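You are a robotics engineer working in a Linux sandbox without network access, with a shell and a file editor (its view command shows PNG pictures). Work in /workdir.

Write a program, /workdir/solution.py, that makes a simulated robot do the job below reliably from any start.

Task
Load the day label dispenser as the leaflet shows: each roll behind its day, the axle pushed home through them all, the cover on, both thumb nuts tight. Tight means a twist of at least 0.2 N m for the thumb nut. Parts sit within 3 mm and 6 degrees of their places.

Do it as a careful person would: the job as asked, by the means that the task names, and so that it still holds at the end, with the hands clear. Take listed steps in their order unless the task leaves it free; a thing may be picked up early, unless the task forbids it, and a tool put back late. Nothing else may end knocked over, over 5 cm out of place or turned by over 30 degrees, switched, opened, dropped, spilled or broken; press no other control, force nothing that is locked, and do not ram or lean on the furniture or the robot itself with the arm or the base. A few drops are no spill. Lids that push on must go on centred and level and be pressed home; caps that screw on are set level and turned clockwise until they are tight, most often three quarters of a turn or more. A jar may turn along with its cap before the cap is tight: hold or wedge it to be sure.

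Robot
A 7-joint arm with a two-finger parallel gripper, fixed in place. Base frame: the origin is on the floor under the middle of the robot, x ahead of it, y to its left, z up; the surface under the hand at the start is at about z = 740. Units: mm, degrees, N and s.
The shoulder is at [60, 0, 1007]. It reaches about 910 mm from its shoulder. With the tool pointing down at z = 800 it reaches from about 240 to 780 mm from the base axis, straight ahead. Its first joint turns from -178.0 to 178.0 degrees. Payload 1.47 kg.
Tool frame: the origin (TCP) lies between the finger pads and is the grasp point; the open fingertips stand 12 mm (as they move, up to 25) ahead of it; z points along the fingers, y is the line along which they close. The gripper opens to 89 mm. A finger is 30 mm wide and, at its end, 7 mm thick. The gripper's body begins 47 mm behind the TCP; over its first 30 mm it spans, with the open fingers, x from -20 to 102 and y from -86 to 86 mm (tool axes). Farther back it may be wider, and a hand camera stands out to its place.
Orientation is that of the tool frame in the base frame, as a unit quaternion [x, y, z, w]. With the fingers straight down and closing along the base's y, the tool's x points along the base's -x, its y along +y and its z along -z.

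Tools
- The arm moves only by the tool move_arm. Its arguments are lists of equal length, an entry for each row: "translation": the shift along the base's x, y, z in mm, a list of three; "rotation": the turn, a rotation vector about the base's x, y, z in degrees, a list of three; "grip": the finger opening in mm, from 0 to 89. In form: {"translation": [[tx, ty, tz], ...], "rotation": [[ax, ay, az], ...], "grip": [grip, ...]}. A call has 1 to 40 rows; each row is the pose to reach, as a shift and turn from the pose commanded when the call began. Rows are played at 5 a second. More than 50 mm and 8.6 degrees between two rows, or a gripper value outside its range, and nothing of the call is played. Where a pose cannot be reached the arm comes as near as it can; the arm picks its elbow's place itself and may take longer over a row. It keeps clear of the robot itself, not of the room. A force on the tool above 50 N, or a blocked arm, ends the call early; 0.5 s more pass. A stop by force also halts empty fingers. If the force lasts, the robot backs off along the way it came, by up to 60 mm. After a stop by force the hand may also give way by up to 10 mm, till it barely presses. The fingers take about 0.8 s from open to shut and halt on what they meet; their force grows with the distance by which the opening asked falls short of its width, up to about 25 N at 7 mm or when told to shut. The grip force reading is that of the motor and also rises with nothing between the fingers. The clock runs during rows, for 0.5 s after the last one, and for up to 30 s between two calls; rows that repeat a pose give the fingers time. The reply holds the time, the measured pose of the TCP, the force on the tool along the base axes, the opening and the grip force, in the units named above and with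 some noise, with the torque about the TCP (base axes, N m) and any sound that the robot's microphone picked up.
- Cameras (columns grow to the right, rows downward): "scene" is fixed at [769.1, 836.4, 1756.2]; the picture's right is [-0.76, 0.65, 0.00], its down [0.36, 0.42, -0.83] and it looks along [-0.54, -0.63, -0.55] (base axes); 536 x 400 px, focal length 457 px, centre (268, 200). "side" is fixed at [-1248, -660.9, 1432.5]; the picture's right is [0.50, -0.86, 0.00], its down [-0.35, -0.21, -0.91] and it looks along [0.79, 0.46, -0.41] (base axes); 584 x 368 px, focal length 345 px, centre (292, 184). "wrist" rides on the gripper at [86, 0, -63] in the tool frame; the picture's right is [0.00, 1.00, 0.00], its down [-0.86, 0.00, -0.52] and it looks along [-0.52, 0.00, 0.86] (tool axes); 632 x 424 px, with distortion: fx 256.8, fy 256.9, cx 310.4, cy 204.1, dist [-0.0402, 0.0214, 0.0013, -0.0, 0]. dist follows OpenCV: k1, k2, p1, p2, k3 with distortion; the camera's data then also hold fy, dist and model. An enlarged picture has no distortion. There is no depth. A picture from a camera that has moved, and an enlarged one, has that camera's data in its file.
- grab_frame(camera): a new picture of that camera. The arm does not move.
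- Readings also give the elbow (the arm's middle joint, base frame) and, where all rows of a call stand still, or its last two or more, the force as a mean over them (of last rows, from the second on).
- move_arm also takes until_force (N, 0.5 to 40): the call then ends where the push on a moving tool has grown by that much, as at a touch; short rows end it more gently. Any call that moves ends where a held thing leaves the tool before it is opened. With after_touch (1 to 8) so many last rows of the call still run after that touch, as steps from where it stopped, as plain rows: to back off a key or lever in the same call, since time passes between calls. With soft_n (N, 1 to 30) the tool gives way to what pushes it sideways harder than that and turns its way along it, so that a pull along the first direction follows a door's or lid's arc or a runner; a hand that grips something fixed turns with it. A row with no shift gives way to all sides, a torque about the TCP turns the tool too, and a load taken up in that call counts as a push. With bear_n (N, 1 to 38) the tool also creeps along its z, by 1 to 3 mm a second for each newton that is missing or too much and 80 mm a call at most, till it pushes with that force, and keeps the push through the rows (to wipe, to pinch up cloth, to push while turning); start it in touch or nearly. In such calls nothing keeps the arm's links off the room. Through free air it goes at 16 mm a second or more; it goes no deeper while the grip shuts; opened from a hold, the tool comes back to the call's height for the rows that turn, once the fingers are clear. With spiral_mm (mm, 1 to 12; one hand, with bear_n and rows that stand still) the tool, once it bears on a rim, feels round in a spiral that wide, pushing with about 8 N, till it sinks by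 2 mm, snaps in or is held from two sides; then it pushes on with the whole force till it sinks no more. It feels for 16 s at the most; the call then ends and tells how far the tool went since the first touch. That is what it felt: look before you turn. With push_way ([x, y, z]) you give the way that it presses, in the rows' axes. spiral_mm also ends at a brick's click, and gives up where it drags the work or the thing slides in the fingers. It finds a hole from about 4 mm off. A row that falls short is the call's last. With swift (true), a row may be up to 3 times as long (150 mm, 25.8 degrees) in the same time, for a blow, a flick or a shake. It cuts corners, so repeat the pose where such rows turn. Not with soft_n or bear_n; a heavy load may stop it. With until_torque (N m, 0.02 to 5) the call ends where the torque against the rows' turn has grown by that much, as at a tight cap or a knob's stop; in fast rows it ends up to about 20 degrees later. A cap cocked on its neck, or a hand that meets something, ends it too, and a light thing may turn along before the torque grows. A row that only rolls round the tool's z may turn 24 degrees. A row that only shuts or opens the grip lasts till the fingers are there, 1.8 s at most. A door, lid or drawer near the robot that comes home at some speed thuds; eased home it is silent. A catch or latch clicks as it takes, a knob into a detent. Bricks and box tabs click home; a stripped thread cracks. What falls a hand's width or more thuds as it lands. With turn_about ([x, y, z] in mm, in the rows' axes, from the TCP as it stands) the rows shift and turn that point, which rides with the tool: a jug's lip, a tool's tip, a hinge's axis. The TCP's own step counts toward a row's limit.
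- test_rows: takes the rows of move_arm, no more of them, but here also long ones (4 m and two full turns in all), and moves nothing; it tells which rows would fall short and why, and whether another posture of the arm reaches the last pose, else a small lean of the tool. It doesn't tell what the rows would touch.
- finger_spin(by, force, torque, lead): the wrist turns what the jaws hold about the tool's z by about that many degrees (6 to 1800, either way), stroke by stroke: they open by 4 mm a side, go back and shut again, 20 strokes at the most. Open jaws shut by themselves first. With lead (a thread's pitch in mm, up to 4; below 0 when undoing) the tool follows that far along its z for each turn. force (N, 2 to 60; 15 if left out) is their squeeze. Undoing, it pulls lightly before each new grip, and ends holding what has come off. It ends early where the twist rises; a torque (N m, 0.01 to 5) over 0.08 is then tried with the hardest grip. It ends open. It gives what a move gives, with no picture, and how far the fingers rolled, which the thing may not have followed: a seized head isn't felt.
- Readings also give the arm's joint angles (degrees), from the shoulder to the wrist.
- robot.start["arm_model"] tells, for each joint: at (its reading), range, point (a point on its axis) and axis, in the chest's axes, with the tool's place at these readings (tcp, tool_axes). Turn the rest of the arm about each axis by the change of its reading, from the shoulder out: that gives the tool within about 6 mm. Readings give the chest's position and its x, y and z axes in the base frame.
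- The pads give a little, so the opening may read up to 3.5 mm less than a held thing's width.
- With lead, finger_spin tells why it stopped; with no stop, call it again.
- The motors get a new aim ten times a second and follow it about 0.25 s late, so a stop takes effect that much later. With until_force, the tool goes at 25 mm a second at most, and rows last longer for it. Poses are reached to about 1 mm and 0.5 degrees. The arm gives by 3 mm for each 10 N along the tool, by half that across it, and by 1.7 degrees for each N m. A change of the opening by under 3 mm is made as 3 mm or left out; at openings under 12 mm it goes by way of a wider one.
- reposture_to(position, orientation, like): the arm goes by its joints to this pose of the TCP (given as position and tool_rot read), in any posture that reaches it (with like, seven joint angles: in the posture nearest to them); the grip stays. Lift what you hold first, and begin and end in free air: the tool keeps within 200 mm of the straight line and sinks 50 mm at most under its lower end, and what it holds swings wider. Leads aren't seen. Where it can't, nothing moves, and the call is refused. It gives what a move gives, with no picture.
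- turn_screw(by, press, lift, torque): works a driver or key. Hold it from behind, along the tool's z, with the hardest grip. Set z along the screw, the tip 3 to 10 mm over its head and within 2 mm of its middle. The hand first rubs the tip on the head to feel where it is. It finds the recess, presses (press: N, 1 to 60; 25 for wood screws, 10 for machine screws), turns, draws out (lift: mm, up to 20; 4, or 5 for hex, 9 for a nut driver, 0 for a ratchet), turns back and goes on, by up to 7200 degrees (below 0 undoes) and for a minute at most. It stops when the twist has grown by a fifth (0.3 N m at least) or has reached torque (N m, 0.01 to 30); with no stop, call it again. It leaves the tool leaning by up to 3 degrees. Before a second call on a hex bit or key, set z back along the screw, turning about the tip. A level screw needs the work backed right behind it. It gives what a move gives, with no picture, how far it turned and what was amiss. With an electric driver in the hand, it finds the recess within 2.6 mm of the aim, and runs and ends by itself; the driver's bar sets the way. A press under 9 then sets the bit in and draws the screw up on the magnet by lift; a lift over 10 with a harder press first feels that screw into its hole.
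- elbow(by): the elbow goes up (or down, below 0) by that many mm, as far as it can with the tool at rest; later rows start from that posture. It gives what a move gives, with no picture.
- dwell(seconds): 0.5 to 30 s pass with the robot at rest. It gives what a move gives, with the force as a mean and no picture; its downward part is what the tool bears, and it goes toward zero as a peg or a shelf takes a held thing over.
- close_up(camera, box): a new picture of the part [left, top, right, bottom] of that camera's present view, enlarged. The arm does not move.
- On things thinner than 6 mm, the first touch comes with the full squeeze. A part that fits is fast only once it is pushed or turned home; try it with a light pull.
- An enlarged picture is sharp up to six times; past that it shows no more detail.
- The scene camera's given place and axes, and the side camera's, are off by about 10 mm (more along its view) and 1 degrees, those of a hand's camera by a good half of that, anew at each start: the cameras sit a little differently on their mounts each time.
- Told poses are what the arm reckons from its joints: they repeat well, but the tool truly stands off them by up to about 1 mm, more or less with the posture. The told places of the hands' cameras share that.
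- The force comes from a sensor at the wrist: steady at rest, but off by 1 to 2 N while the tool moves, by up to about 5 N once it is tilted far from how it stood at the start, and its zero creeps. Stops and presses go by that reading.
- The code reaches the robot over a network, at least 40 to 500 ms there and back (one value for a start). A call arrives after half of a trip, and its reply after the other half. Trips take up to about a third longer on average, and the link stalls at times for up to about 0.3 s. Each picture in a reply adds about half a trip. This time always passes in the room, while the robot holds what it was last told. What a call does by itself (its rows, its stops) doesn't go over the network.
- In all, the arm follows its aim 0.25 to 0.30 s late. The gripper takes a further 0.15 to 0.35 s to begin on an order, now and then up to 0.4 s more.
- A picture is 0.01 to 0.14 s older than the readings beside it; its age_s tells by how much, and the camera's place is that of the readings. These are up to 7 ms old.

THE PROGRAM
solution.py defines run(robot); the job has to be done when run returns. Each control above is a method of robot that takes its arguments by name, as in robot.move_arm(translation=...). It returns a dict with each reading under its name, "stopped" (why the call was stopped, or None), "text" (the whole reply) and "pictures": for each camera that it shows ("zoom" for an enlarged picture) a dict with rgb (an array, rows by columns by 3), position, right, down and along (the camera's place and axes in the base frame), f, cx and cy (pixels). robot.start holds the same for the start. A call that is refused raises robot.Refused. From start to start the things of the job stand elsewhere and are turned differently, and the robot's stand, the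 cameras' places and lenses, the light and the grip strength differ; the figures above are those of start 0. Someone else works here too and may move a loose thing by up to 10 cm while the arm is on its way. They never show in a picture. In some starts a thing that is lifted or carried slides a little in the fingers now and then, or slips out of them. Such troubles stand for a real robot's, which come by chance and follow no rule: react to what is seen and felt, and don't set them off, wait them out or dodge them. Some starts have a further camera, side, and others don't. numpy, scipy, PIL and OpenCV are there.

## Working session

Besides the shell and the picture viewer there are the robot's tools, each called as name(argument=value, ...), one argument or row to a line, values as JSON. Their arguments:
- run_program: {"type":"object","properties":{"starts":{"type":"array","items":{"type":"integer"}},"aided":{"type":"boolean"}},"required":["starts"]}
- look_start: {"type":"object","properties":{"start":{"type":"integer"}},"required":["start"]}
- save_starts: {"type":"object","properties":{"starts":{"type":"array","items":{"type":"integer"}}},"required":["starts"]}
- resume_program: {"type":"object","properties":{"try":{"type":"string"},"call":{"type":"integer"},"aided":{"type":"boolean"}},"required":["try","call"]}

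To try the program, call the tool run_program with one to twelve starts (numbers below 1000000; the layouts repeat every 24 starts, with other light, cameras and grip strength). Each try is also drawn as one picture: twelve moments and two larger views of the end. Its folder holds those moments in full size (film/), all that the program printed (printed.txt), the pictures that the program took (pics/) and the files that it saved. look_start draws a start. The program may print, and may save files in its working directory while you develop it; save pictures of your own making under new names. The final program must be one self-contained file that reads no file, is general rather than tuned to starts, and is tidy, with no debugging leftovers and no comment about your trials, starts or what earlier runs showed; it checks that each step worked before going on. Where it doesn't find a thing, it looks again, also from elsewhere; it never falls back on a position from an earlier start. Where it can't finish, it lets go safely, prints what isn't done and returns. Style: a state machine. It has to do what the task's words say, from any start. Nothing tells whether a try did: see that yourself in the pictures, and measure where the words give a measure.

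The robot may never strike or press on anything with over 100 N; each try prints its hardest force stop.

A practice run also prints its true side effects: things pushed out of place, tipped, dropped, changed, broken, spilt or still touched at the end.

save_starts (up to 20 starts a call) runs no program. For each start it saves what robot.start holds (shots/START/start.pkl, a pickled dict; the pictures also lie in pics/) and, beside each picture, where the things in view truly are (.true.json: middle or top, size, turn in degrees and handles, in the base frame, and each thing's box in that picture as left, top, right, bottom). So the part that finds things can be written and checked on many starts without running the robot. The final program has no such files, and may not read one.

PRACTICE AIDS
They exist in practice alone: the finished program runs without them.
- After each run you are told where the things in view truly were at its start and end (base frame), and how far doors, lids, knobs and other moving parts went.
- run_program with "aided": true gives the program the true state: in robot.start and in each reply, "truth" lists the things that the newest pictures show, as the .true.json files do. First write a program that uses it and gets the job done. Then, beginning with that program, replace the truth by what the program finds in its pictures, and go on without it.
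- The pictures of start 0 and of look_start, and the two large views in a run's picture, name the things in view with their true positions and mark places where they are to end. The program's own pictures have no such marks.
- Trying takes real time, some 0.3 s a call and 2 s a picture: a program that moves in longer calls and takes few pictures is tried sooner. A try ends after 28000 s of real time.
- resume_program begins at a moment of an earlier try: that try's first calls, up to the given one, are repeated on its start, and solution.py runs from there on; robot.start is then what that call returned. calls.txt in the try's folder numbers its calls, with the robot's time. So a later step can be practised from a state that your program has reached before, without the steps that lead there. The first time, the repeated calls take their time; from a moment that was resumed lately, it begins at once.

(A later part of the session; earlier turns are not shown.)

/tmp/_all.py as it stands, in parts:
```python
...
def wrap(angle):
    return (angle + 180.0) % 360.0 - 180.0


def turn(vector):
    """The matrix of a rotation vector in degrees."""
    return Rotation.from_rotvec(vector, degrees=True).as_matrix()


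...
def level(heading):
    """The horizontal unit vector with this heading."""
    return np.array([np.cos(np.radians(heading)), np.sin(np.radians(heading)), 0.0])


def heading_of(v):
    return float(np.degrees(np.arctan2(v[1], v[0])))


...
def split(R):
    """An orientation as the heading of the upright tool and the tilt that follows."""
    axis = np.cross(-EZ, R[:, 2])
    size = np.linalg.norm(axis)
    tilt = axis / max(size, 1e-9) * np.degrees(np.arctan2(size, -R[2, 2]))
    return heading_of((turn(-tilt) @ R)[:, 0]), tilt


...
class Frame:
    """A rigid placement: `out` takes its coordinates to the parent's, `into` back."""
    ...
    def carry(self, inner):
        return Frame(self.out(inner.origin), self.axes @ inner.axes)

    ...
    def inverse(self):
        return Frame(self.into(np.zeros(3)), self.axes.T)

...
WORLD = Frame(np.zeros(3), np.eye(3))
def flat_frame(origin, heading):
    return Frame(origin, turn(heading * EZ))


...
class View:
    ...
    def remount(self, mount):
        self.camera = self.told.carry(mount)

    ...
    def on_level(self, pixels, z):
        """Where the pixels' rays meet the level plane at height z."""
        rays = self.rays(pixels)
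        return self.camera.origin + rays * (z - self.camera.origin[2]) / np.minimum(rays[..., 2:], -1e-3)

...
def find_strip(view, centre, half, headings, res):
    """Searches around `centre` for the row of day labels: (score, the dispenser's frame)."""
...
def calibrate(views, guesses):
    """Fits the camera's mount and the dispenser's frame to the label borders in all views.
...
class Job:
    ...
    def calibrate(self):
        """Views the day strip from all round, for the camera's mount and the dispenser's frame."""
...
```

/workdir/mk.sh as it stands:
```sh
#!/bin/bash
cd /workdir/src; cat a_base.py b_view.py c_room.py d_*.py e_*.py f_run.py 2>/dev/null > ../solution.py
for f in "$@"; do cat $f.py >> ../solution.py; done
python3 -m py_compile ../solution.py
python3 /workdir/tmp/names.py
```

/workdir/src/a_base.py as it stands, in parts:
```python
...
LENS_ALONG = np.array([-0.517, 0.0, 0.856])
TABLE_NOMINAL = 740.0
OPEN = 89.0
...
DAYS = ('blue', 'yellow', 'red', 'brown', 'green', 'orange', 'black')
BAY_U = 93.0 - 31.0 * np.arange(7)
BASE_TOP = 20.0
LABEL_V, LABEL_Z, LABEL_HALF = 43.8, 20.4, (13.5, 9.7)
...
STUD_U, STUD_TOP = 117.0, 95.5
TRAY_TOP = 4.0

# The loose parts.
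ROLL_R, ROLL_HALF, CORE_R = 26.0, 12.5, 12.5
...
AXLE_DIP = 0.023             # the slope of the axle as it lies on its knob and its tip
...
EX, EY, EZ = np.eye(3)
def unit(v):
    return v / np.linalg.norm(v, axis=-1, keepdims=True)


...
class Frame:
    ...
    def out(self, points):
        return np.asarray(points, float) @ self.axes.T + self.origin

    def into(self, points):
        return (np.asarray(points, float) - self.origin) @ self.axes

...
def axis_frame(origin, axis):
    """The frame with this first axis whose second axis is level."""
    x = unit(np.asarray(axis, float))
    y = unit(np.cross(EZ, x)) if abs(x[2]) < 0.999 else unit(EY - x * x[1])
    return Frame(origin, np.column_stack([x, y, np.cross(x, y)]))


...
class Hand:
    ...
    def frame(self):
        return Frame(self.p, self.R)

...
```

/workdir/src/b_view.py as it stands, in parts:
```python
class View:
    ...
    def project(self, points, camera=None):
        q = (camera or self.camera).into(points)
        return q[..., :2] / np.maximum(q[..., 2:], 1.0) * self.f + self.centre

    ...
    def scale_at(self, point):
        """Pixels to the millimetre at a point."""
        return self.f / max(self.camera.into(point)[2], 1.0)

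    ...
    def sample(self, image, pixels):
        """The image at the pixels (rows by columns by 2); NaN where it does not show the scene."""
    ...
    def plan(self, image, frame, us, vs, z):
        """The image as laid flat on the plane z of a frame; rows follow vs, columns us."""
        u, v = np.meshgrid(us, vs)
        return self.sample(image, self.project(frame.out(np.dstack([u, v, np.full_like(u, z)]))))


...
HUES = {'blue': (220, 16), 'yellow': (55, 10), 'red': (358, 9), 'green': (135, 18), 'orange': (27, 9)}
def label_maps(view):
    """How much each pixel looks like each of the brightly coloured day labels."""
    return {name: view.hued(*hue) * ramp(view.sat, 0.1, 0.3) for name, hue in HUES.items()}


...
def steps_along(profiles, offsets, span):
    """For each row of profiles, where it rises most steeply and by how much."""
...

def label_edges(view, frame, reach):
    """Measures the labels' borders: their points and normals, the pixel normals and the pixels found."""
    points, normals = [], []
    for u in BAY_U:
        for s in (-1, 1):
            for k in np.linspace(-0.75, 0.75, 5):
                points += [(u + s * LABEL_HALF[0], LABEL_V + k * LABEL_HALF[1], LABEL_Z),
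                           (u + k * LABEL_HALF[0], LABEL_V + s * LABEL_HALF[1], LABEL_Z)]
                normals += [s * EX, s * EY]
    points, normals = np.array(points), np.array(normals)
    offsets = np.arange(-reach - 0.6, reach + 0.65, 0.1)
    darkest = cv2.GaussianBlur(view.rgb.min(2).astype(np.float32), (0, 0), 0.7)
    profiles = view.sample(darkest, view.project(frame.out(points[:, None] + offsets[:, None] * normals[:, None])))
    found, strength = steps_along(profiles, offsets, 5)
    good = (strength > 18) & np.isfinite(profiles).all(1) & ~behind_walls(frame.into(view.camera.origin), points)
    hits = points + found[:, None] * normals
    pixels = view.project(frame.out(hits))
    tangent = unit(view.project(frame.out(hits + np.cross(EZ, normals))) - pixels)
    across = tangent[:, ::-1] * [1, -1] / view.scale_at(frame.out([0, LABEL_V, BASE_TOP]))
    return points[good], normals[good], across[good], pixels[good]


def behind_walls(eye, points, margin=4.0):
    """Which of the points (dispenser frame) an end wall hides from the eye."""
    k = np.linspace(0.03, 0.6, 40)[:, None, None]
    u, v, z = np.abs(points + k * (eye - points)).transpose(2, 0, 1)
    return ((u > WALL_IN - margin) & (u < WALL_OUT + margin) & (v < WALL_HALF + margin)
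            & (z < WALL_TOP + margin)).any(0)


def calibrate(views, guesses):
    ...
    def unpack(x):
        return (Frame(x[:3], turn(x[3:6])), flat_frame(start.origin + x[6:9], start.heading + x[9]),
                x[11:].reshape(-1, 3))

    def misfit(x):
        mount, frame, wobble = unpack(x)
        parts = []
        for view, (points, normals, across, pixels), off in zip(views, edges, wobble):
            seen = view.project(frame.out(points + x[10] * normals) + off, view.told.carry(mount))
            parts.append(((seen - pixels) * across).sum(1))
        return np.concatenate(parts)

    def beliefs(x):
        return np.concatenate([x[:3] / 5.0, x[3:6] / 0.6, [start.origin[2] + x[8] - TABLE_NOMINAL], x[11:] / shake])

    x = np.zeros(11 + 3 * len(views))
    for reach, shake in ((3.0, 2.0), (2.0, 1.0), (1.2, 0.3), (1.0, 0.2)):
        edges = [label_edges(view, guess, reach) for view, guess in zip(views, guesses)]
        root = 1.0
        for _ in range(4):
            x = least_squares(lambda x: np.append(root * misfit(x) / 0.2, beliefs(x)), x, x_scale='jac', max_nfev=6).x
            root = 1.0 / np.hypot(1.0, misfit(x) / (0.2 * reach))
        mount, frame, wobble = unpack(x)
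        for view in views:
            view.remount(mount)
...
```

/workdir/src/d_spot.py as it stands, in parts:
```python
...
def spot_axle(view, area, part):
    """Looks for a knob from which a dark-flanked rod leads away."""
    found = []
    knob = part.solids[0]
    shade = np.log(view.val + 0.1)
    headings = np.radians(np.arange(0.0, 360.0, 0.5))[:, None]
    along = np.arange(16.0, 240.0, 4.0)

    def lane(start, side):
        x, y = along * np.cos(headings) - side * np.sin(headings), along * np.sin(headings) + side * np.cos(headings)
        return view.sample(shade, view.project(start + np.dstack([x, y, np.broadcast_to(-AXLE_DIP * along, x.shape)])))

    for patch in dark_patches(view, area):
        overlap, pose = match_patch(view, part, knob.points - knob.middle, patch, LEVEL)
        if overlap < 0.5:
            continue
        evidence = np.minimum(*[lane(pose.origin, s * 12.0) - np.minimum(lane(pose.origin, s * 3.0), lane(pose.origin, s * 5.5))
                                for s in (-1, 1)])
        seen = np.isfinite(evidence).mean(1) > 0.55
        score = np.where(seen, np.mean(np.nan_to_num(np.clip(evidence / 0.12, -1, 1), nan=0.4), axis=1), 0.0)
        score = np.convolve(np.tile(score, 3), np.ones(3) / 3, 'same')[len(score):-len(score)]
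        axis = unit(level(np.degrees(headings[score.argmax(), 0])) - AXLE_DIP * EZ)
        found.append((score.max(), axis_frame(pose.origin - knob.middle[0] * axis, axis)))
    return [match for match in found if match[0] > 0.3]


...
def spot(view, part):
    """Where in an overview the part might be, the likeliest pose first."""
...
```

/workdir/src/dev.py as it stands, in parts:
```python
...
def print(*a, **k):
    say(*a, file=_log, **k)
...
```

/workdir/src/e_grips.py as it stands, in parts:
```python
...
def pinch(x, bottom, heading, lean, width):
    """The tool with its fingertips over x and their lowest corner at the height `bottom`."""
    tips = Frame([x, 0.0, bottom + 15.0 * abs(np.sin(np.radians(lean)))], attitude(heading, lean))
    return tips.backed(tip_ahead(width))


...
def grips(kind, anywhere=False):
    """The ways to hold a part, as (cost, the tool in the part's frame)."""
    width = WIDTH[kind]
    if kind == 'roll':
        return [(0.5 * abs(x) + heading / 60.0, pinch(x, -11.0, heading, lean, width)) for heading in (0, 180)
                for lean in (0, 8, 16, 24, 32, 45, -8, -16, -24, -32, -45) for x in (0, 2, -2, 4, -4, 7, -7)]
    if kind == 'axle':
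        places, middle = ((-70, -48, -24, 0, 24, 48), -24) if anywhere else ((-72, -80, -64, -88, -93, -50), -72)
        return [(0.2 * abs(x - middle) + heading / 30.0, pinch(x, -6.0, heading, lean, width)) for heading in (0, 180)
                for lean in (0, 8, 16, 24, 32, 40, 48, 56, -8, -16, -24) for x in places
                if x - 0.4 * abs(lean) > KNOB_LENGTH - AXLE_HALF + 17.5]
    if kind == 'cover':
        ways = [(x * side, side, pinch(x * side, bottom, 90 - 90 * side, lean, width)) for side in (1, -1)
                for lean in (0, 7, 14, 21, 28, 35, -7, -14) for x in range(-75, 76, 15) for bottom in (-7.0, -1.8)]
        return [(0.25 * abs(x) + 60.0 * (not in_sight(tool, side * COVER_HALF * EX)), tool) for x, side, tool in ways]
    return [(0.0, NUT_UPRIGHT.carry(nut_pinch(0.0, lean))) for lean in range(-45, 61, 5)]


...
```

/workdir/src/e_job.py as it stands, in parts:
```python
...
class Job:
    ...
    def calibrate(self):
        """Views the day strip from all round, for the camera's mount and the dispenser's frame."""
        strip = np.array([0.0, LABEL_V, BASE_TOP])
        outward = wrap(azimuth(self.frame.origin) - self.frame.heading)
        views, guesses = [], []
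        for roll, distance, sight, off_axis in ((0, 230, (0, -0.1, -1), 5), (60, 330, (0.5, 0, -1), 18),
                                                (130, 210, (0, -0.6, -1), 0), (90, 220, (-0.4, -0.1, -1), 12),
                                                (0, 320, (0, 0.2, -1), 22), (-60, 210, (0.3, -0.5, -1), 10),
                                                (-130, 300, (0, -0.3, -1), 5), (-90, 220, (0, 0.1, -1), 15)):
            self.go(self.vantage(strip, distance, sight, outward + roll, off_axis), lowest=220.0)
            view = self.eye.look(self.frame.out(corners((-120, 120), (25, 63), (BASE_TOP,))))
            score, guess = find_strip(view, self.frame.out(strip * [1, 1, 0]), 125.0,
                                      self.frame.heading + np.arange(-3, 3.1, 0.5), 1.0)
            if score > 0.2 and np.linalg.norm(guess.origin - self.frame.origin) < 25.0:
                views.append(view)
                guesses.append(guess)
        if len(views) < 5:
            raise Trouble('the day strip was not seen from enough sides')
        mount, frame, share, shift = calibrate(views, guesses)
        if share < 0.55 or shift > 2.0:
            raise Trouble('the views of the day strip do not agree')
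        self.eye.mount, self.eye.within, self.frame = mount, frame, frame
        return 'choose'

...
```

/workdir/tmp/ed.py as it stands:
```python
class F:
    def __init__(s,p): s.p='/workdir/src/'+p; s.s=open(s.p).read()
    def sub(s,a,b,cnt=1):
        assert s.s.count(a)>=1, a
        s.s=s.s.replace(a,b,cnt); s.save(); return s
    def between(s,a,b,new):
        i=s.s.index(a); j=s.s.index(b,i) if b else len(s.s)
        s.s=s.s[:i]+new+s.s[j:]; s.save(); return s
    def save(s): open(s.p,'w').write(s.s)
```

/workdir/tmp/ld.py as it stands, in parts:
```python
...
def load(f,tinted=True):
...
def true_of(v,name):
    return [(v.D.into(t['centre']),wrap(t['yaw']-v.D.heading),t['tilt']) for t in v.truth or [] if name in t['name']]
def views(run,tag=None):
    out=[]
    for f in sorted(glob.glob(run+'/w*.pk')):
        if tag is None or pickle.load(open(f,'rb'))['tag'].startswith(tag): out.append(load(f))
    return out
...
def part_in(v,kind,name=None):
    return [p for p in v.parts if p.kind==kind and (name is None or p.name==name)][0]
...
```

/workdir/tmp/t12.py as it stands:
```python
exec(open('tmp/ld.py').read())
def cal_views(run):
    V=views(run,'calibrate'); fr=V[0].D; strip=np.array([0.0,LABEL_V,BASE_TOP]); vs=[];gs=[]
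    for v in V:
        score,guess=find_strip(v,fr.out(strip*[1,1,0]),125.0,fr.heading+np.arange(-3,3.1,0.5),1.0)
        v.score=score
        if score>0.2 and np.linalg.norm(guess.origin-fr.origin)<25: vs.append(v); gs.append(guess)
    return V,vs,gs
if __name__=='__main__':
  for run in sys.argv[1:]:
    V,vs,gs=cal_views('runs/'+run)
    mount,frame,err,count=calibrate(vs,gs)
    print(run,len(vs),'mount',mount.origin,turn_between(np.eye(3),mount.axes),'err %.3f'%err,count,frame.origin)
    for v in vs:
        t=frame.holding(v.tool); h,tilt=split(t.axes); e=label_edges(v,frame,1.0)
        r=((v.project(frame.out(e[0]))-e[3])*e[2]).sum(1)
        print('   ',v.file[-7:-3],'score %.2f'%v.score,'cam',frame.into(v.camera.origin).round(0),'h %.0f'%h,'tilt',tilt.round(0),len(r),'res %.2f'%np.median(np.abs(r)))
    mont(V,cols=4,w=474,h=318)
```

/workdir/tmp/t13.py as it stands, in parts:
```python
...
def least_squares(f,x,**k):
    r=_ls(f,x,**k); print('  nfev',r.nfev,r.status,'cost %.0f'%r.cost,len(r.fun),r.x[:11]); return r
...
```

View /workdir/tmp/a.png

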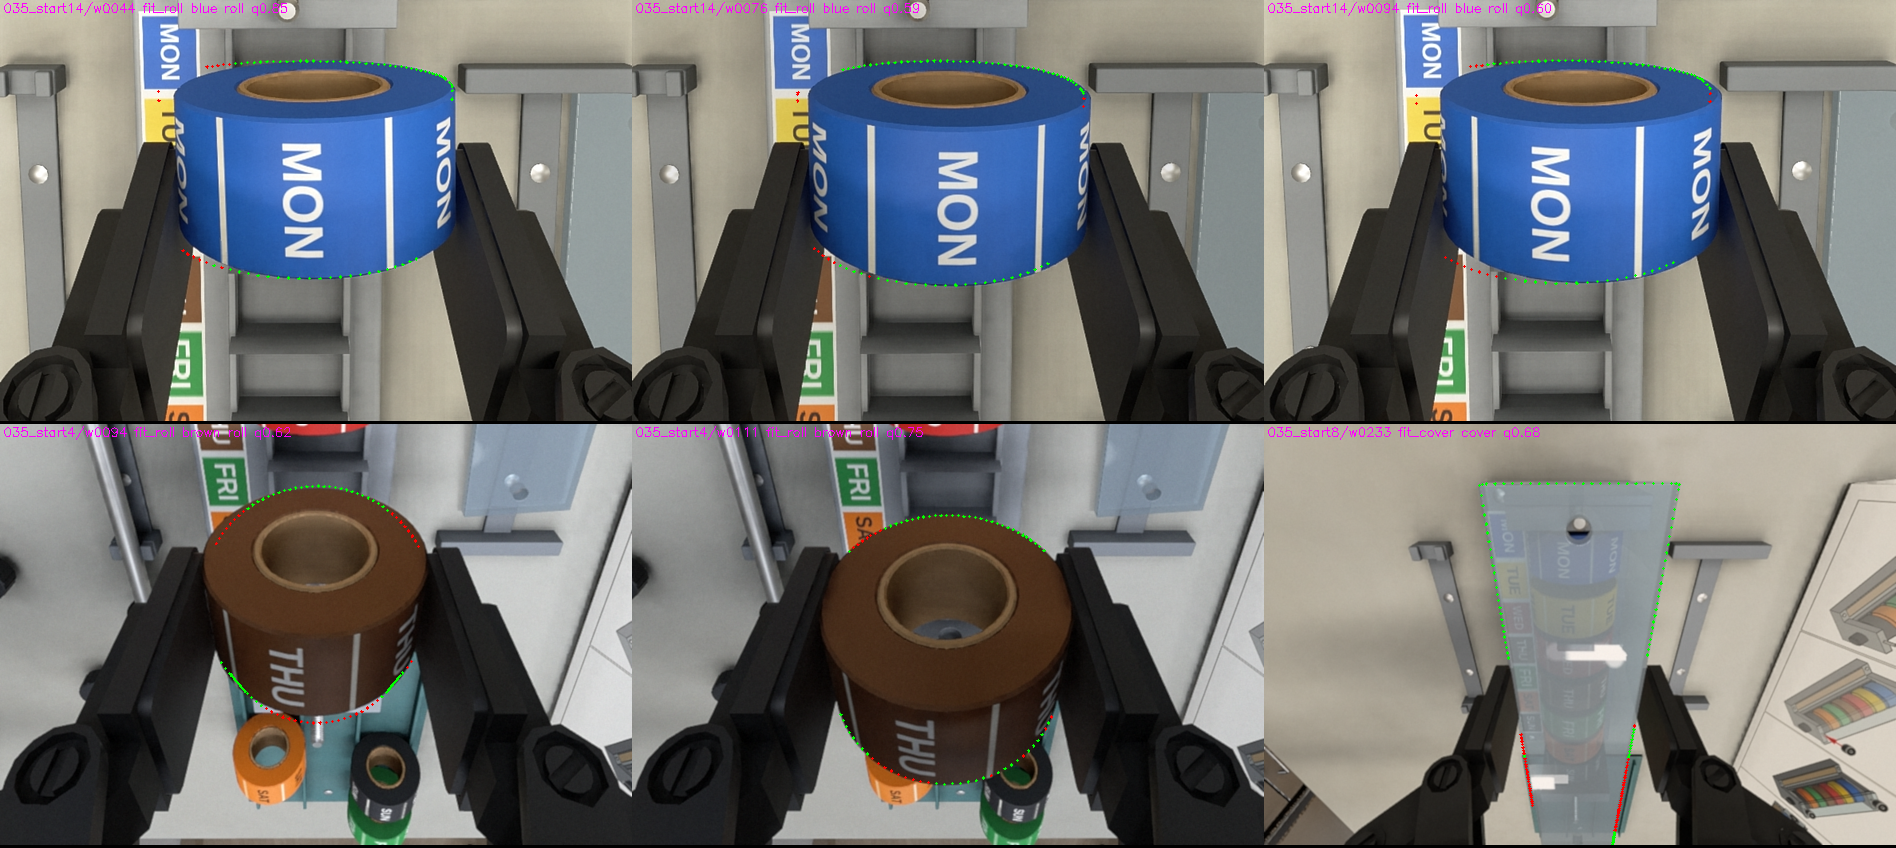

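```bash
cd /workdir && cat tmp/t14.py; time python3 tmp/t14.py 025 033 035; nproc
```

```text
__name__='x'
exec(open('tmp/t12.py').read())
def truth_frame(th):
    red = np.array(th['red label roll']['centre']); br = np.array(th['brown label roll']['centre'])
    h = round(heading_of(br - red) / 45) * 45
    o = red + 374 * level(h) - 35 * level(h + 90); o[2] = 740
    return flat_frame(o, h)
for run in sorted(sum([glob.glob('runs/%s_*'%r) for r in sys.argv[1:]],[])):
    V,vs,gs=cal_views(run); th={}
    for v in views(run,'locate')+V:
        for t in v.truth or []: th.setdefault(t['name'],t)
    t0=time.process_time(); mount,frame,share,shift=calibrate(vs,gs); T=truth_frame(th)
    print(run[5:],len(vs),'mount',mount.origin.round(1),turn_between(np.eye(3),mount.axes),'share %.2f shift %.2f'%(share,shift),'err',T.into(frame.origin).round(1),'%.2f'%wrap(frame.heading-T.heading),'%.1fs'%(time.process_time()-t0))
025_start26 8 mount [ 2.3 -2.4 -2. ] [ 0.04 -0.11 -0.26] share 0.99 shift 0.32 err [ 0.4  0.  -0.1] -0.13 1.8s
025_start27 8 mount [-5.2 -1.   7.9] [0.12 0.23 0.2 ] share 0.99 shift 0.52 err [0.3 1.1 0.5] 0.03 2.0s
025_start28 8 mount [4.  4.2 7.1] [-0.03  0.56 -0.64] share 0.96 shift 0.38 err [-0.9  1.7  1.4] 0.17 2.0s
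025_start29 8 mount [-2.2  2.6  8.3] [-0.26 -0.26  0.12] share 0.92 shift 0.99 err [-0.1 -0.2  0.8] -0.03 1.9s
025_start32 8 mount [ 3.9  1.1 12.6] [-0.19  0.16  0.29] share 0.95 shift 0.24 err [ 1.2 -0.6  0.3] 0.20 2.0s
025_start37 8 mount [ 2.  -5.1 -7.3] [-0.11  0.05  0.  ] share 0.84 shift 0.43 err [0.1 1.4 0.6] 0.06 1.9s
025_start38 8 mount [-3.2  2.8 -0.6] [ 0.35  0.39 -0.41] share 0.98 shift 0.19 err [ 1.2  1.5 -0. ] 0.15 1.9s
025_start44 8 mount [-5.5  4.4 14.4] [-0.56 -0.59  0.18] share 0.96 shift 0.23 err [ 0.6  0.8 -0.1] -0.05 1.8s
033_start0 8 mount [-0.  -1.2  8.3] [-0.07 -0.01 -0.21] share 0.99 shift 0.23 err [ 0.2 -1.1 -1. ] 0.03 1.9s
033_start19 7 mount [-3.  -0.6 10. ] [ 0.15 -0.09  0.08] share 0.54 shift 0.86 err [0.3 0.9 0.2] -0.05 1.6s
033_start2 8 mount [ 4.4 -3.2 -6.3] [0.15 0.08 0.58] share 0.95 shift 1.60 err [-0.1 -0.7 -0.8] 0.17 2.0s
033_start6 8 mount [-1.2  3.5 -3.3] [-0.06 -0.31  0.19] share 0.98 shift 0.26 err [0.6 0.2 0.1] -0.08 1.8s
035_start13 8 mount [-3.   1.2  6.2] [-0.4  -0.66 -0.46] share 0.97 shift 0.24 err [0.9 0.5 0.2] -0.12 2.2s
035_start14 8 mount [-4.7 -6.  -6.8] [ 0.59  0.18 -0.18] share 0.91 shift 0.20 err [ 0.2 -0.8 -0.3] -0.03 1.9s
035_start19 6 mount [-3.1 -1.6 16.1] [ 0.21 -0.16  0.15] share 0.77 shift 0.27 err [ 0.3  0.8 -0.3] -0.12 1.4s
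035_start20 8 mount [3.3 1.1 4.7] [-0.29 -0.58  0.66] share 0.97 shift 0.42 err [-0.2  2.6 -0.3] -0.00 2.0s
035_start4 8 mount [ 1.   0.4 11.2] [ 0.33  0.17 -0.2 ] share 0.97 shift 0.21 err [-0.7  0.2  0.3] 0.12 1.8s
035_start8 8 mount [-2.4 -3.1 -3.3] [-0.09 -0.03  0.04] share 0.99 shift 0.21 err [0.7 0.5 0.1] 0.09 1.7s
2
real	0m35.818s
user	0m53.048s
sys	0m0.360s
```

```bash
cd /workdir && cat tmp/t12.py; cat > tmp/e1.py <<'E'
exec(open('/workdir/tmp/ed.py').read())
f=F('b_view.py')
f.between('''def label_edges(view, frame, reach):''','''def behind_walls''','''def sightings(view, frame, points, normals, found, good):
    """Packs what a view shows of the labels: their points and normals, the pixel normals and the pixels found."""
    good = good & ~behind_walls(frame.into(view.camera.origin), points)
    pixels = view.project(frame.out(found))
    tangent = unit(view.project(frame.out(found + np.cross(EZ, normals))) - pixels)
    across = tangent[:, ::-1] * [1, -1] / view.scale_at(frame.out([0, LABEL_V, BASE_TOP]))
    return points[good], normals[good], across[good], pixels[good]


def label_middles(view, frame, reach):
    """Measures the middles of the brightly coloured labels."""
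    points, found, good = [], [], []
    us, vs = (np.arange(-half - reach, half + reach, 0.5) for half in LABEL_HALF)
    for name, image in label_maps(view).items():
        middle = np.array([BAY_U[DAYS.index(name)], LABEL_V, LABEL_Z])
        flat = np.nan_to_num(view.plan(image, frame, middle[0] + us, middle[1] + vs, LABEL_Z))
        flat = cv2.GaussianBlur(cv2.blur(flat, (55, 39), borderType=cv2.BORDER_CONSTANT), (0, 0), 4.0)
        row, col = np.unravel_index(flat.argmax(), flat.shape)
        points += [middle] * 2
        found += [middle + [us[col], vs[row], 0.0]] * 2
        good += [flat[row, col] > 0.25] * 2
    return sightings(view, frame, np.array(points), np.tile([EX, EY], (len(HUES), 1)), np.array(found), np.array(good))


def label_edges(view, frame, reach):
    """Measures the borders of all labels."""
    points, normals = [], []
    for u in BAY_U:
        for s in (-1, 1):
            for k in np.linspace(-0.75, 0.75, 5):
                points += [(u + s * LABEL_HALF[0], LABEL_V + k * LABEL_HALF[1], LABEL_Z),
                           (u + k * LABEL_HALF[0], LABEL_V + s * LABEL_HALF[1], LABEL_Z)]
                normals += [s * EX, s * EY]
    points, normals = np.array(points), np.array(normals)
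    offsets = np.arange(-reach - 0.6, reach + 0.65, 0.1)
    darkest = cv2.GaussianBlur(view.rgb.min(2).astype(np.float32), (0, 0), 0.7)
    profiles = view.sample(darkest, view.project(frame.out(points[:, None] + offsets[:, None] * normals[:, None])))
    offset, strength = steps_along(profiles, offsets, 5)
    good = (strength > 18) & np.isfinite(profiles).all(1)
    return sightings(view, frame, points, normals, points + offset[:, None] * normals, good)


''')
f.between('''    def beliefs(x):''','''        mount, frame, wobble = unpack(x)
        for view in views:''','''    def beliefs(x):
        return np.concatenate([x[:6] / MOUNT_SPREAD, [start.origin[2] + x[8] - TABLE_NOMINAL, x[10] / 0.2], x[11:] / shake])

    x = np.zeros(11 + 3 * len(views))
    for measure, reach, noise, shake in ((label_middles, 20.0, 1.0, 0.3), (label_edges, 2.2, 0.4, 0.7),
                                         (label_edges, 1.2, 0.25, 0.3), (label_edges, 1.0, 0.2, 0.2)):
        edges = [measure(view, guess, reach) for view, guess in zip(views, guesses)]
        root = 1.0
        for _ in range(4):
            x = least_squares(lambda x: np.append(root * misfit(x) / noise, beliefs(x)), x, x_scale='jac', max_nfev=6).x
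            root = 1.0 / np.hypot(1.0, misfit(x) / noise)
''')
F('a_base.py').sub('''TABLE_NOMINAL = 740.0''','''MOUNT_SPREAD = np.array([4.0, 4.0, 9.0, 0.6, 0.6, 0.6])     # how far the camera may sit from its told place
TABLE_NOMINAL = 740.0''')
E
python3 tmp/e1.py;  time python3 tmp/t14.py 025 033 035
```

```text
exec(open('tmp/ld.py').read())
def cal_views(run):
    V=views(run,'calibrate'); fr=V[0].D; strip=np.array([0.0,LABEL_V,BASE_TOP]); vs=[];gs=[]
    for v in V:
        score,guess=find_strip(v,fr.out(strip*[1,1,0]),125.0,fr.heading+np.arange(-3,3.1,0.5),1.0)
        v.score=score
        if score>0.2 and np.linalg.norm(guess.origin-fr.origin)<25: vs.append(v); gs.append(guess)
    return V,vs,gs
if __name__=='__main__':
  for run in sys.argv[1:]:
    V,vs,gs=cal_views('runs/'+run)
    mount,frame,err,count=calibrate(vs,gs)
    print(run,len(vs),'mount',mount.origin,turn_between(np.eye(3),mount.axes),'err %.3f'%err,count,frame.origin)
    for v in vs:
        t=frame.holding(v.tool); h,tilt=split(t.axes); e=label_edges(v,frame,1.0)
        r=((v.project(frame.out(e[0]))-e[3])*e[2]).sum(1)
        print('   ',v.file[-7:-3],'score %.2f'%v.score,'cam',frame.into(v.camera.origin).round(0),'h %.0f'%h,'tilt',tilt.round(0),len(r),'res %.2f'%np.median(np.abs(r)))
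    mont(V,cols=4,w=474,h=318)
025_start26 8 mount [ 2.2 -2.4 -2. ] [ 0.05 -0.1  -0.27] share 0.99 shift 0.33 err [ 0.4  0.  -0.1] -0.13 1.4s
025_start27 8 mount [-5.2 -1.   7.9] [0.12 0.22 0.22] share 0.99 shift 0.52 err [0.3 1.1 0.5] 0.01 1.5s
025_start28 8 mount [4.  4.1 7.1] [-0.04  0.56 -0.64] share 0.95 shift 0.38 err [-0.9  1.7  1.4] 0.17 1.6s
025_start29 8 mount [-2.2  2.6  9.1] [-0.24 -0.25  0.08] share 0.98 shift 0.47 err [ 0.2 -0.2  0. ] 0.01 1.5s
025_start32 8 mount [ 3.9  1.1 12.6] [-0.19  0.16  0.28] share 0.95 shift 0.24 err [ 1.2 -0.6  0.3] 0.21 1.5s
025_start37 8 mount [ 1.9 -5.4 -7.1] [-0.16  0.04  0.08] share 0.98 shift 0.36 err [0.2 1.4 0.4] -0.02 1.6s
025_start38 8 mount [-3.2  2.8 -0.6] [ 0.35  0.39 -0.41] share 0.98 shift 0.18 err [ 1.2  1.5 -0. ] 0.15 1.6s
025_start44 8 mount [-5.5  4.4 14.4] [-0.56 -0.6   0.18] share 0.96 shift 0.23 err [ 0.6  0.8 -0.1] -0.05 1.4s
033_start0 8 mount [-0.1 -1.2  8.3] [-0.07 -0.01 -0.2 ] share 0.99 shift 0.23 err [ 0.2 -1.1 -1. ] 0.01 1.4s
033_start19 7 mount [-3.1 -1.5 15.9] [ 0.19 -0.14  0.07] share 0.90 shift 0.32 err [ 0.3  0.7 -0. ] -0.04 1.3s
033_start2 8 mount [ 4.4 -3.2 -6.3] [0.15 0.07 0.59] share 0.96 shift 1.60 err [-0.1 -0.7 -0.8] 0.16 1.8s
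033_start6 8 mount [-1.3  3.4 -3.3] [-0.06 -0.31  0.18] share 0.98 shift 0.22 err [0.7 0.2 0.1] -0.07 1.4s
035_start13 8 mount [-3.   1.2  6.2] [-0.39 -0.66 -0.46] share 0.97 shift 0.24 err [0.9 0.5 0.2] -0.12 1.6s
035_start14 8 mount [-4.7 -6.  -6.8] [ 0.59  0.18 -0.15] share 0.96 shift 0.23 err [ 0.1 -0.8 -0.2] -0.05 1.6s
035_start19 6 mount [-3.1 -1.7 16.3] [ 0.19 -0.16  0.11] share 0.90 shift 0.31 err [ 0.3  0.7 -0.3] -0.08 1.1s
035_start20 8 mount [3.3 1.1 4.8] [-0.29 -0.58  0.67] share 0.98 shift 0.42 err [-0.2  2.5 -0.3] -0.02 1.4s
035_start4 8 mount [ 1.   0.3 11.2] [ 0.32  0.17 -0.2 ] share 0.97 shift 0.20 err [-0.8  0.2  0.2] 0.12 1.3s
035_start8 8 mount [-2.5 -3.  -3.3] [-0.08 -0.03  0.03] share 0.99 shift 0.20 err [0.7 0.5 0.1] 0.09 1.4s
real	0m33.713s
user	0m45.211s
sys	0m0.247s
```

```bash
cd /workdir && cat > tmp/t16.py <<'E'
exec(open('tmp/ld.py').read())
rng=np.random.default_rng(int(sys.argv[1]))
def cal(V,fr):
    strip=np.array([0.0,LABEL_V,BASE_TOP]); vs=[];gs=[];sc=[]
    for v in V:
        score,guess=find_strip(v,fr.out(strip*[1,1,0]),125.0,fr.heading+np.arange(-3,3.1,0.5),1.0)
        sc.append((score,np.linalg.norm(guess.origin-fr.origin)))
        if score>0.1 and np.linalg.norm(guess.origin-fr.origin)<55: vs.append(v); gs.append(guess)
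    return calibrate(vs,gs),len(vs),np.array(sc)
for run in sorted(sum([glob.glob('runs/%s_*'%r) for r in sys.argv[2:]],[])):
    V=views(run,'calibrate'); fr=V[0].D
    (m0,f0,s0,w0),n0,sc=cal(V,fr); told=[v.told for v in V]
    for k in range(2):
        big=Frame(rng.normal(size=3)*[6,6,0]+[0,0,(-26,26)[k]],turn(rng.normal(size=3)*0.9))
        for v,t in zip(V,told):
            v.told=t.carry(m0).carry(big.inverse()); v.remount(WORLD)
        (m,f,s,w),n,sc=cal(V,fr)
        print(run[5:],n,big.origin.round(0),'merr',(m.origin-big.origin).round(1),'ferr',f0.into(f.origin).round(1),'share %.2f (%.2f) shift %.2f'%(s,s0,w),'min score %.2f max dist %.0f'%(sc[:,0].min(),sc[:,1].max()))
E
time python3 tmp/t16.py 1 033 035
```

```text
033_start0 8 [  2.   5. -26.] merr [0. 0. 0.] ferr [ 0. -0. -0.] share 0.99 (0.99) shift 0.23 min score 0.39 max dist 12
033_start0 8 [-3.  3. 26.] merr [ 0.  0. -0.] ferr [0. 0. 0.] share 0.99 (0.99) shift 0.23 min score 0.79 max dist 15
033_start19 8 [ -4.  -1. -26.] merr [0. 0. 0.] ferr [ 0. -0. -0.] share 0.91 (0.90) shift 0.36 min score 0.49 max dist 31
033_start19 8 [-5. -2. 26.] merr [ 0.  0. -0.] ferr [-0.  0.  0.] share 0.91 (0.90) shift 0.34 min score 0.73 max dist 26
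033_start2 8 [-16. -11. -26.] merr [0.1 0.1 0. ] ferr [-0. -0.  0.] share 0.96 (0.96) shift 1.62 min score 0.64 max dist 31
033_start2 8 [13. -7. 26.] merr [-0. -0. -0.] ferr [-0.  0.  0.] share 0.96 (0.96) shift 1.60 min score 0.73 max dist 26
033_start6 8 [ -3. -10. -26.] merr [0. 0. 0.] ferr [-0. -0. -0.] share 0.98 (0.98) shift 0.25 min score 0.61 max dist 24
033_start6 8 [-0. -6. 26.] merr [ 0.  0. -0.] ferr [-0.  -0.   0.1] share 0.98 (0.98) shift 0.24 min score 0.77 max dist 7
035_start13 8 [  4.   5. -26.] merr [-0. -0.  0.] ferr [ 0. -0. -0.] share 0.97 (0.97) shift 0.24 min score 0.42 max dist 22
035_start13 8 [ 5. -6. 26.] merr [-0. -0. -0.] ferr [0. 0. 0.] share 0.97 (0.97) shift 0.24 min score 0.72 max dist 14
035_start14 8 [  0.   2. -26.] merr [0. 0. 0.] ferr [ 0. -0. -0.] share 0.96 (0.96) shift 0.22 min score 0.31 max dist 21
035_start14 8 [ 1.  5. 26.] merr [ 0. -0. -0.] ferr [-0.  0.  0.] share 0.96 (0.96) shift 0.24 min score 0.41 max dist 32
035_start19 8 [ -5.   5. -26.] merr [ 0.  -0.1  0.1] ferr [-0.  -0.  -0.1] share 0.92 (0.91) shift 0.37 min score 0.48 max dist 32
035_start19 8 [-1. -3. 26.] merr [-0. -0. -0.] ferr [-0.  0.  0.] share 0.91 (0.91) shift 0.37 min score 0.68 max dist 32
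035_start20 8 [  5.   4. -26.] merr [ 0. -0.  0.] ferr [ 0. -0. -0.] share 0.98 (0.98) shift 0.42 min score 0.54 max dist 15
035_start20 8 [ 5.  2. 26.] merr [ 0. -0. -0.] ferr [-0. -0.  0.] share 0.98 (0.98) shift 0.45 min score 0.76 max dist 13
035_start4 8 [ -1.   0. -26.] merr [-0.  0.  0.] ferr [ 0. -0. -0.] share 0.97 (0.97) shift 0.20 min score 0.53 max dist 13
035_start4 8 [-1.  4. 26.] merr [-0.  0.  0.] ferr [-0. -0. -0.] share 0.97 (0.97) shift 0.19 min score 0.77 max dist 16
035_start8 8 [ 11.  -1. -26.] merr [-0. -0. -0.] ferr [ 0.  0. -0.] share 0.99 (0.99) shift 0.22 min score 0.63 max dist 18
035_start8 8 [ 0.  0. 26.] merr [-0. -0. -0.] ferr [0. 0. 0.] share 0.99 (0.99) shift 0.21 min score 0.78 max dist 14
real	0m46.030s
user	1m6.334s
sys	0m0.151s
```

```bash
cd /workdir && cat > tmp/e1.py <<'E'
exec(open('/workdir/tmp/ed.py').read())
F('e_job.py').sub("np.linalg.norm(guess.origin - self.frame.origin) < 25.0","np.linalg.norm(guess.origin - self.frame.origin) < 60.0").sub("if share < 0.55 or shift > 2.0:","if share < 0.6 or shift > 3.0:")
F('e_grips.py').sub("pinch(x, -11.0, heading, lean, width)","pinch(x, -14.0, heading, lean, width)")
E
python3 tmp/e1.py; grep -n "axle" runs/035_start4/log.txt | grep -v TRUE | cut -c1-220 | head -20
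```

```text
14:  MEASURE w0031 axle q 1.00 [ -7.8 104.3   8.3] moved [3.2 1.1 0. ] [0.  0.  0.6] h 0.6 z -1.3 err [ 1.3  3.4 -8.5] true yaw 179.9 tilt 8
213:STATE inspect axle t=387
224:STATE take axle t=406
225:TROUBLE take axle the axle cannot be reached where it lies
238:Setback: the axle cannot be reached where it lies.
239:STATE recover axle t=406
242:STATE choose axle t=441
243:STATE inspect axle t=441
253:STATE survey axle t=460
254:  MEASURE w0202 axle q 1.00 [-12.3 101.5   8.2] moved [1.1 0.3 0. ] [ 0.  -0.   0.1] h 0.1 z -1.3 err [-3.2  0.7 -8.5] true yaw 179.9 tilt 8
255:STATE choose axle t=463
258:STATE take axle t=465
260:  MEASURE w0205 axle q 1.00 [-11.6 101.6  12.3] moved [0.7 0.1 4.1] [ 0. -0.  0.] h 0.2 z -1.3 err [-2.5  0.7 -4.4] true yaw 179.9 tilt 8
265:STATE fit_axle axle t=482
291:CHECKPOINT push_axle 234 539.1
292:STATE push_axle axle t=539
294:  MEASURE w0236 axle q 0.78 [-49.4   0.4  43. ] moved [ 1.   0.4 -0. ] [-0.  -0.  -0.1] h -0.1 z -2.0 err [-1.2  0.5 -0.8] true yaw 179.9 tilt 11
304:STATE check axle t=570
305:  MEASURE w0247 axle q 1.00 [-13.8   0.2  45.9] moved [-1.3  0.2 -0.1] [ 0. -0.  0.] h 0.0 z 0.0 err [-1.6  0.4  1.2] true yaw 179.9 tilt 11
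306:STATE choose axle t=572
```

```bash
cd /workdir && ls shots | head -50 | tr '\n' ' '; ls shots/0 shots/0/pics; cat > tmp/t17.py <<'E'
exec(open('tmp/ld.py').read())
def truth_frame(th):
    red = np.array(th['red label roll']['centre']); br = np.array(th['brown label roll']['centre'])
    h = round(heading_of(br - red) / 45) * 45
    o = red + 374 * level(h) - 35 * level(h + 90); o[2] = 740
    return flat_frame(o, h)
for d in sorted(glob.glob('shots/*'),key=lambda s:int(s.split('/')[1])):
    th={};nuts=[]
    for f in glob.glob(d+'/**/*.true.json',recursive=True):
        j=json.load(open(f)); j=j if isinstance(j,list) else j.get('things',j)
        for t in j:
            if 'thumb' in t['name']:
                if not any(np.allclose(t['centre'],n['centre']) for n in nuts): nuts.append(t)
            th.setdefault(t['name'],t)
    try: T=truth_frame(th)
    except KeyError as e: print(d,'missing',e); continue
    s=''
    for k in ('axle rod','clear cover'):
        if k in th: t=th[k]; s+=' %s %s h%.0f z%s'%(k[:5],T.into(t['centre']).round(0),wrap(t['yaw']-T.heading),np.array(t.get('foot_top_z',[0,0]))-740)
    print(d[6:],'h%.0f'%T.heading,s,[tuple(T.into(n['centre']).round(0).astype(int).tolist()) for n in nuts])
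E
python3 tmp/t17.py
```

```text
0 1 10 11 12 13 14 15 16 17 18 19 2 20 21 22 23 3 4 5 6 7 8 9 shots/0:
pics
start.pkl

shots/0/pics:
000_scene.json
000_scene.png
000_scene.true.json
000_side.json
000_side.png
000_side.true.json
000_wrist.json
000_wrist.png
000_wrist.true.json
0 h45  axle  [-22. 208.   8.] h179 z[-6. 22.] clear [  -1. -102.   15.] h-180 z[12. 18.] [(-197, 186, 8), (-322, 104, 8)]
1 h90  axle  [-69. 184.   8.] h-68 z[-6. 22.] clear [ 82. -86.  15.] h-169 z[12. 18.] [(-240, 132, 8), (-207, 225, 8)]
2 h45  axle  [ 16. 194.   8.] h-87 z[-6. 22.] clear [  18. -116.   15.] h178 z[12. 18.] [(-176, 158, 8), (-235, 237, 8)]
3 h45  axle  [-82. 180.   8.] h-180 z[-6. 22.] clear [ 76. -84.  15.] h179 z[12. 18.] [(-165, 98, 8), (-247, 120, 8)]
4 h90  axle  [-10. 101.  17.] h-180 z[ 5. 29.] clear [ 72. -95.  15.] h-175 z[ 3. 27.] [(-104, 194, 8), (-211, 153, 8)]
5 h45  axle  [ 77. 233.   8.] h-116 z[-8. 24.] clear [122. -77.  12.] h-173 z[ 0. 25.] [(-223, 147, 8), (-232, 238, 8)]
6 h0  axle  [-97. 171.   8.] h173 z[-6. 22.] clear [ -19. -103.   15.] h179 z[12. 18.] [(-264, 124, 8), (-289, 218, 8)]
7 h90  axle  [-50. 176.   8.] h38 z[-6. 22.] clear [   0. -102.   15.] h-180 z[12. 18.] [(-199, 217, 8), (-311, 106, 8)]
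8 h90  axle  [-45. 127.   9.] h153 z[-6. 24.] clear [  -1. -122.   15.] h179 z[12. 18.] [(-228, 128, 8), (-328, 190, 8)]
9 h90  axle  [-10. 101.  17.] h-180 z[ 5. 29.] clear [ 39. -89.  15.] h-179 z[12. 18.] [(-222, 142, 8), (-306, 107, 8)]
10 h90  axle  [-56. 139.   8.] h-149 z[-6. 22.] clear [   0. -102.   15.] h-180 z[12. 18.] [(-221, 109, 8), (-291, 103, 8)]
11 h90  axle  [-182.  227.    8.] h-18 z[-6. 22.] clear [ 55. -90.  15.] h-180 z[12. 18.] [(-179, 127, 8), (-322, 139, 8)]
12 h90  axle  [-175.  180.    8.] h166 z[-6. 22.] clear [ -33. -113.   15.] h178 z[12. 18.] [(-227, 99, 8), (-291, 101, 8)]
13 h0  axle  [-80. 194.   8.] h-130 z[-6. 22.] clear [  2. -85.  15.] h177 z[12. 18.] [(-206, 111, 8), (-270, 175, 8)]
14 h0  axle  [ 68. 179.   8.] h-19 z[-6. 22.] clear [ -56. -135.   13.] h177 z[ 0. 27.] [(-231, 111, 8), (-283, 143, 8)]
15 h0  axle  [-125.  172.    8.] h-100 z[-6. 22.] clear [-34. -83.  15.] h178 z[12. 18.] [(-192, 172, 8), (-301, 115, 8)]
16 h45  axle  [-66. 146.   8.] h38 z[-6. 22.] clear [ 42. -99.  15.] h-179 z[12. 18.] [(-218, 100, 8), (-298, 117, 8)]
17 h45  axle  [-20. 212.   8.] h-152 z[-6. 22.] clear [ -1. -96.  15.] h-179 z[12. 18.] [(-242, 152, 8), (-312, 236, 8)]
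18 h90  axle  [100. 175.   8.] h-9 z[-6. 22.] clear [   0. -102.   15.] h-180 z[12. 18.] [(-230, 160, 8), (-291, 115, 8)]
19 h0  axle  [-65. 181.   8.] h-159 z[-6. 22.] clear [  0. -85.  15.] h-178 z[12. 18.] [(-230, 164, 8), (-319, 166, 8)]
20 h0  axle  [ 30. 213.  10.] h-117 z[-8. 27.] clear [-34. -93.  15.] h174 z[12. 18.] [(-234, 152, 8), (-235, 100, 8)]
21 h45  axle  [ 28. 101.   8.] h158 z[-6. 22.] clear [ -1. -87.  15.] h178 z[12. 18.] [(-167, 221, 8), (-214, 164, 8)]
22 h45  axle  [-64. 210.   8.] h-133 z[-6. 22.] clear [  -1. -102.   15.] h-180 z[12. 18.] [(-227, 133, 8), (-291, 126, 8)]
23 h90  axle  [-11. 251.   8.] h-8 z[-6. 22.] clear [  -5. -105.   15.] h178 z[12. 18.] [(-198, 201, 8), (-281, 136, 8)]
```

```bash
cd /workdir && cat > tmp/e1.py <<'E'
exec(open('/workdir/tmp/ed.py').read())
F('d_spot.py').between('''        axis = unit(level(np.degrees(headings''','''    return [match for match in found if match[0] > 0.3]''','''        axis = level(np.degrees(headings[score.argmax(), 0]))
        on_rest = view.on_level(view.project(pose.origin), AXLE_REST[2])
        if abs(on_rest[1] - AXLE_REST[1]) < 7.0 and abs(axis[1]) < 0.07 and abs(on_rest[0] - knob.middle[0] * axis[0]) < 50.0:
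            middle = on_rest - knob.middle[0] * axis
        else:
            axis = unit(axis - AXLE_DIP * EZ)
            middle = pose.origin - knob.middle[0] * axis
        found.append((score.max(), axis_frame(middle, axis)))
''')
F('a_base.py').sub('''TRAY_TOP = 4.0
''','''TRAY_TOP = 4.0
AXLE_REST = np.array([0.0, 101.0, 17.0])
''')
E
python3 tmp/e1.py; cat > tmp/t18.py <<'E'
exec(open('tmp/ld.py').read())
for v in views('runs/035_start4','survey'):
    if v.extra: continue
    print(v.file,[ (p.origin.round(1),round(p.heading,1)) for p in spot(v,part_in(v,'axle'))], true_of(v,'axle'))
E
python3 tmp/t18.py; ./mk.sh dev m
```

```text
runs/035_start4/w0023.pk [(array([-13.4, 102.2,  17. ]), 0.0), (array([-118.5,   73.4,    8.2]), -95.5)] [(array([ -9.04, 100.86,  16.76]), 179.89125241329725, 8)]
runs/035_start4/w0036.pk [(array([-10.5, 101.9,  17. ]), -0.5), (array([-1.9, 18.1,  8.2]), 1.5)] [(array([ -9.04, 100.86,  16.76]), 179.89125241329725, 8)]
runs/035_start4/w0201.pk [(array([-11.2, 101.2,  17. ]), 0.0)] [(array([ -9.04, 100.86,  16.76]), 179.89125241329725, 8)]
runs/035_start4/w0369.pk [(array([-197.9,   14.6,    8.2]), 179.0), (array([-244.6,  -30.2,    8.2]), -170.0)] [(array([-12.23,  -0.14,  44.76]), 179.89125241329725, 11)]
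```

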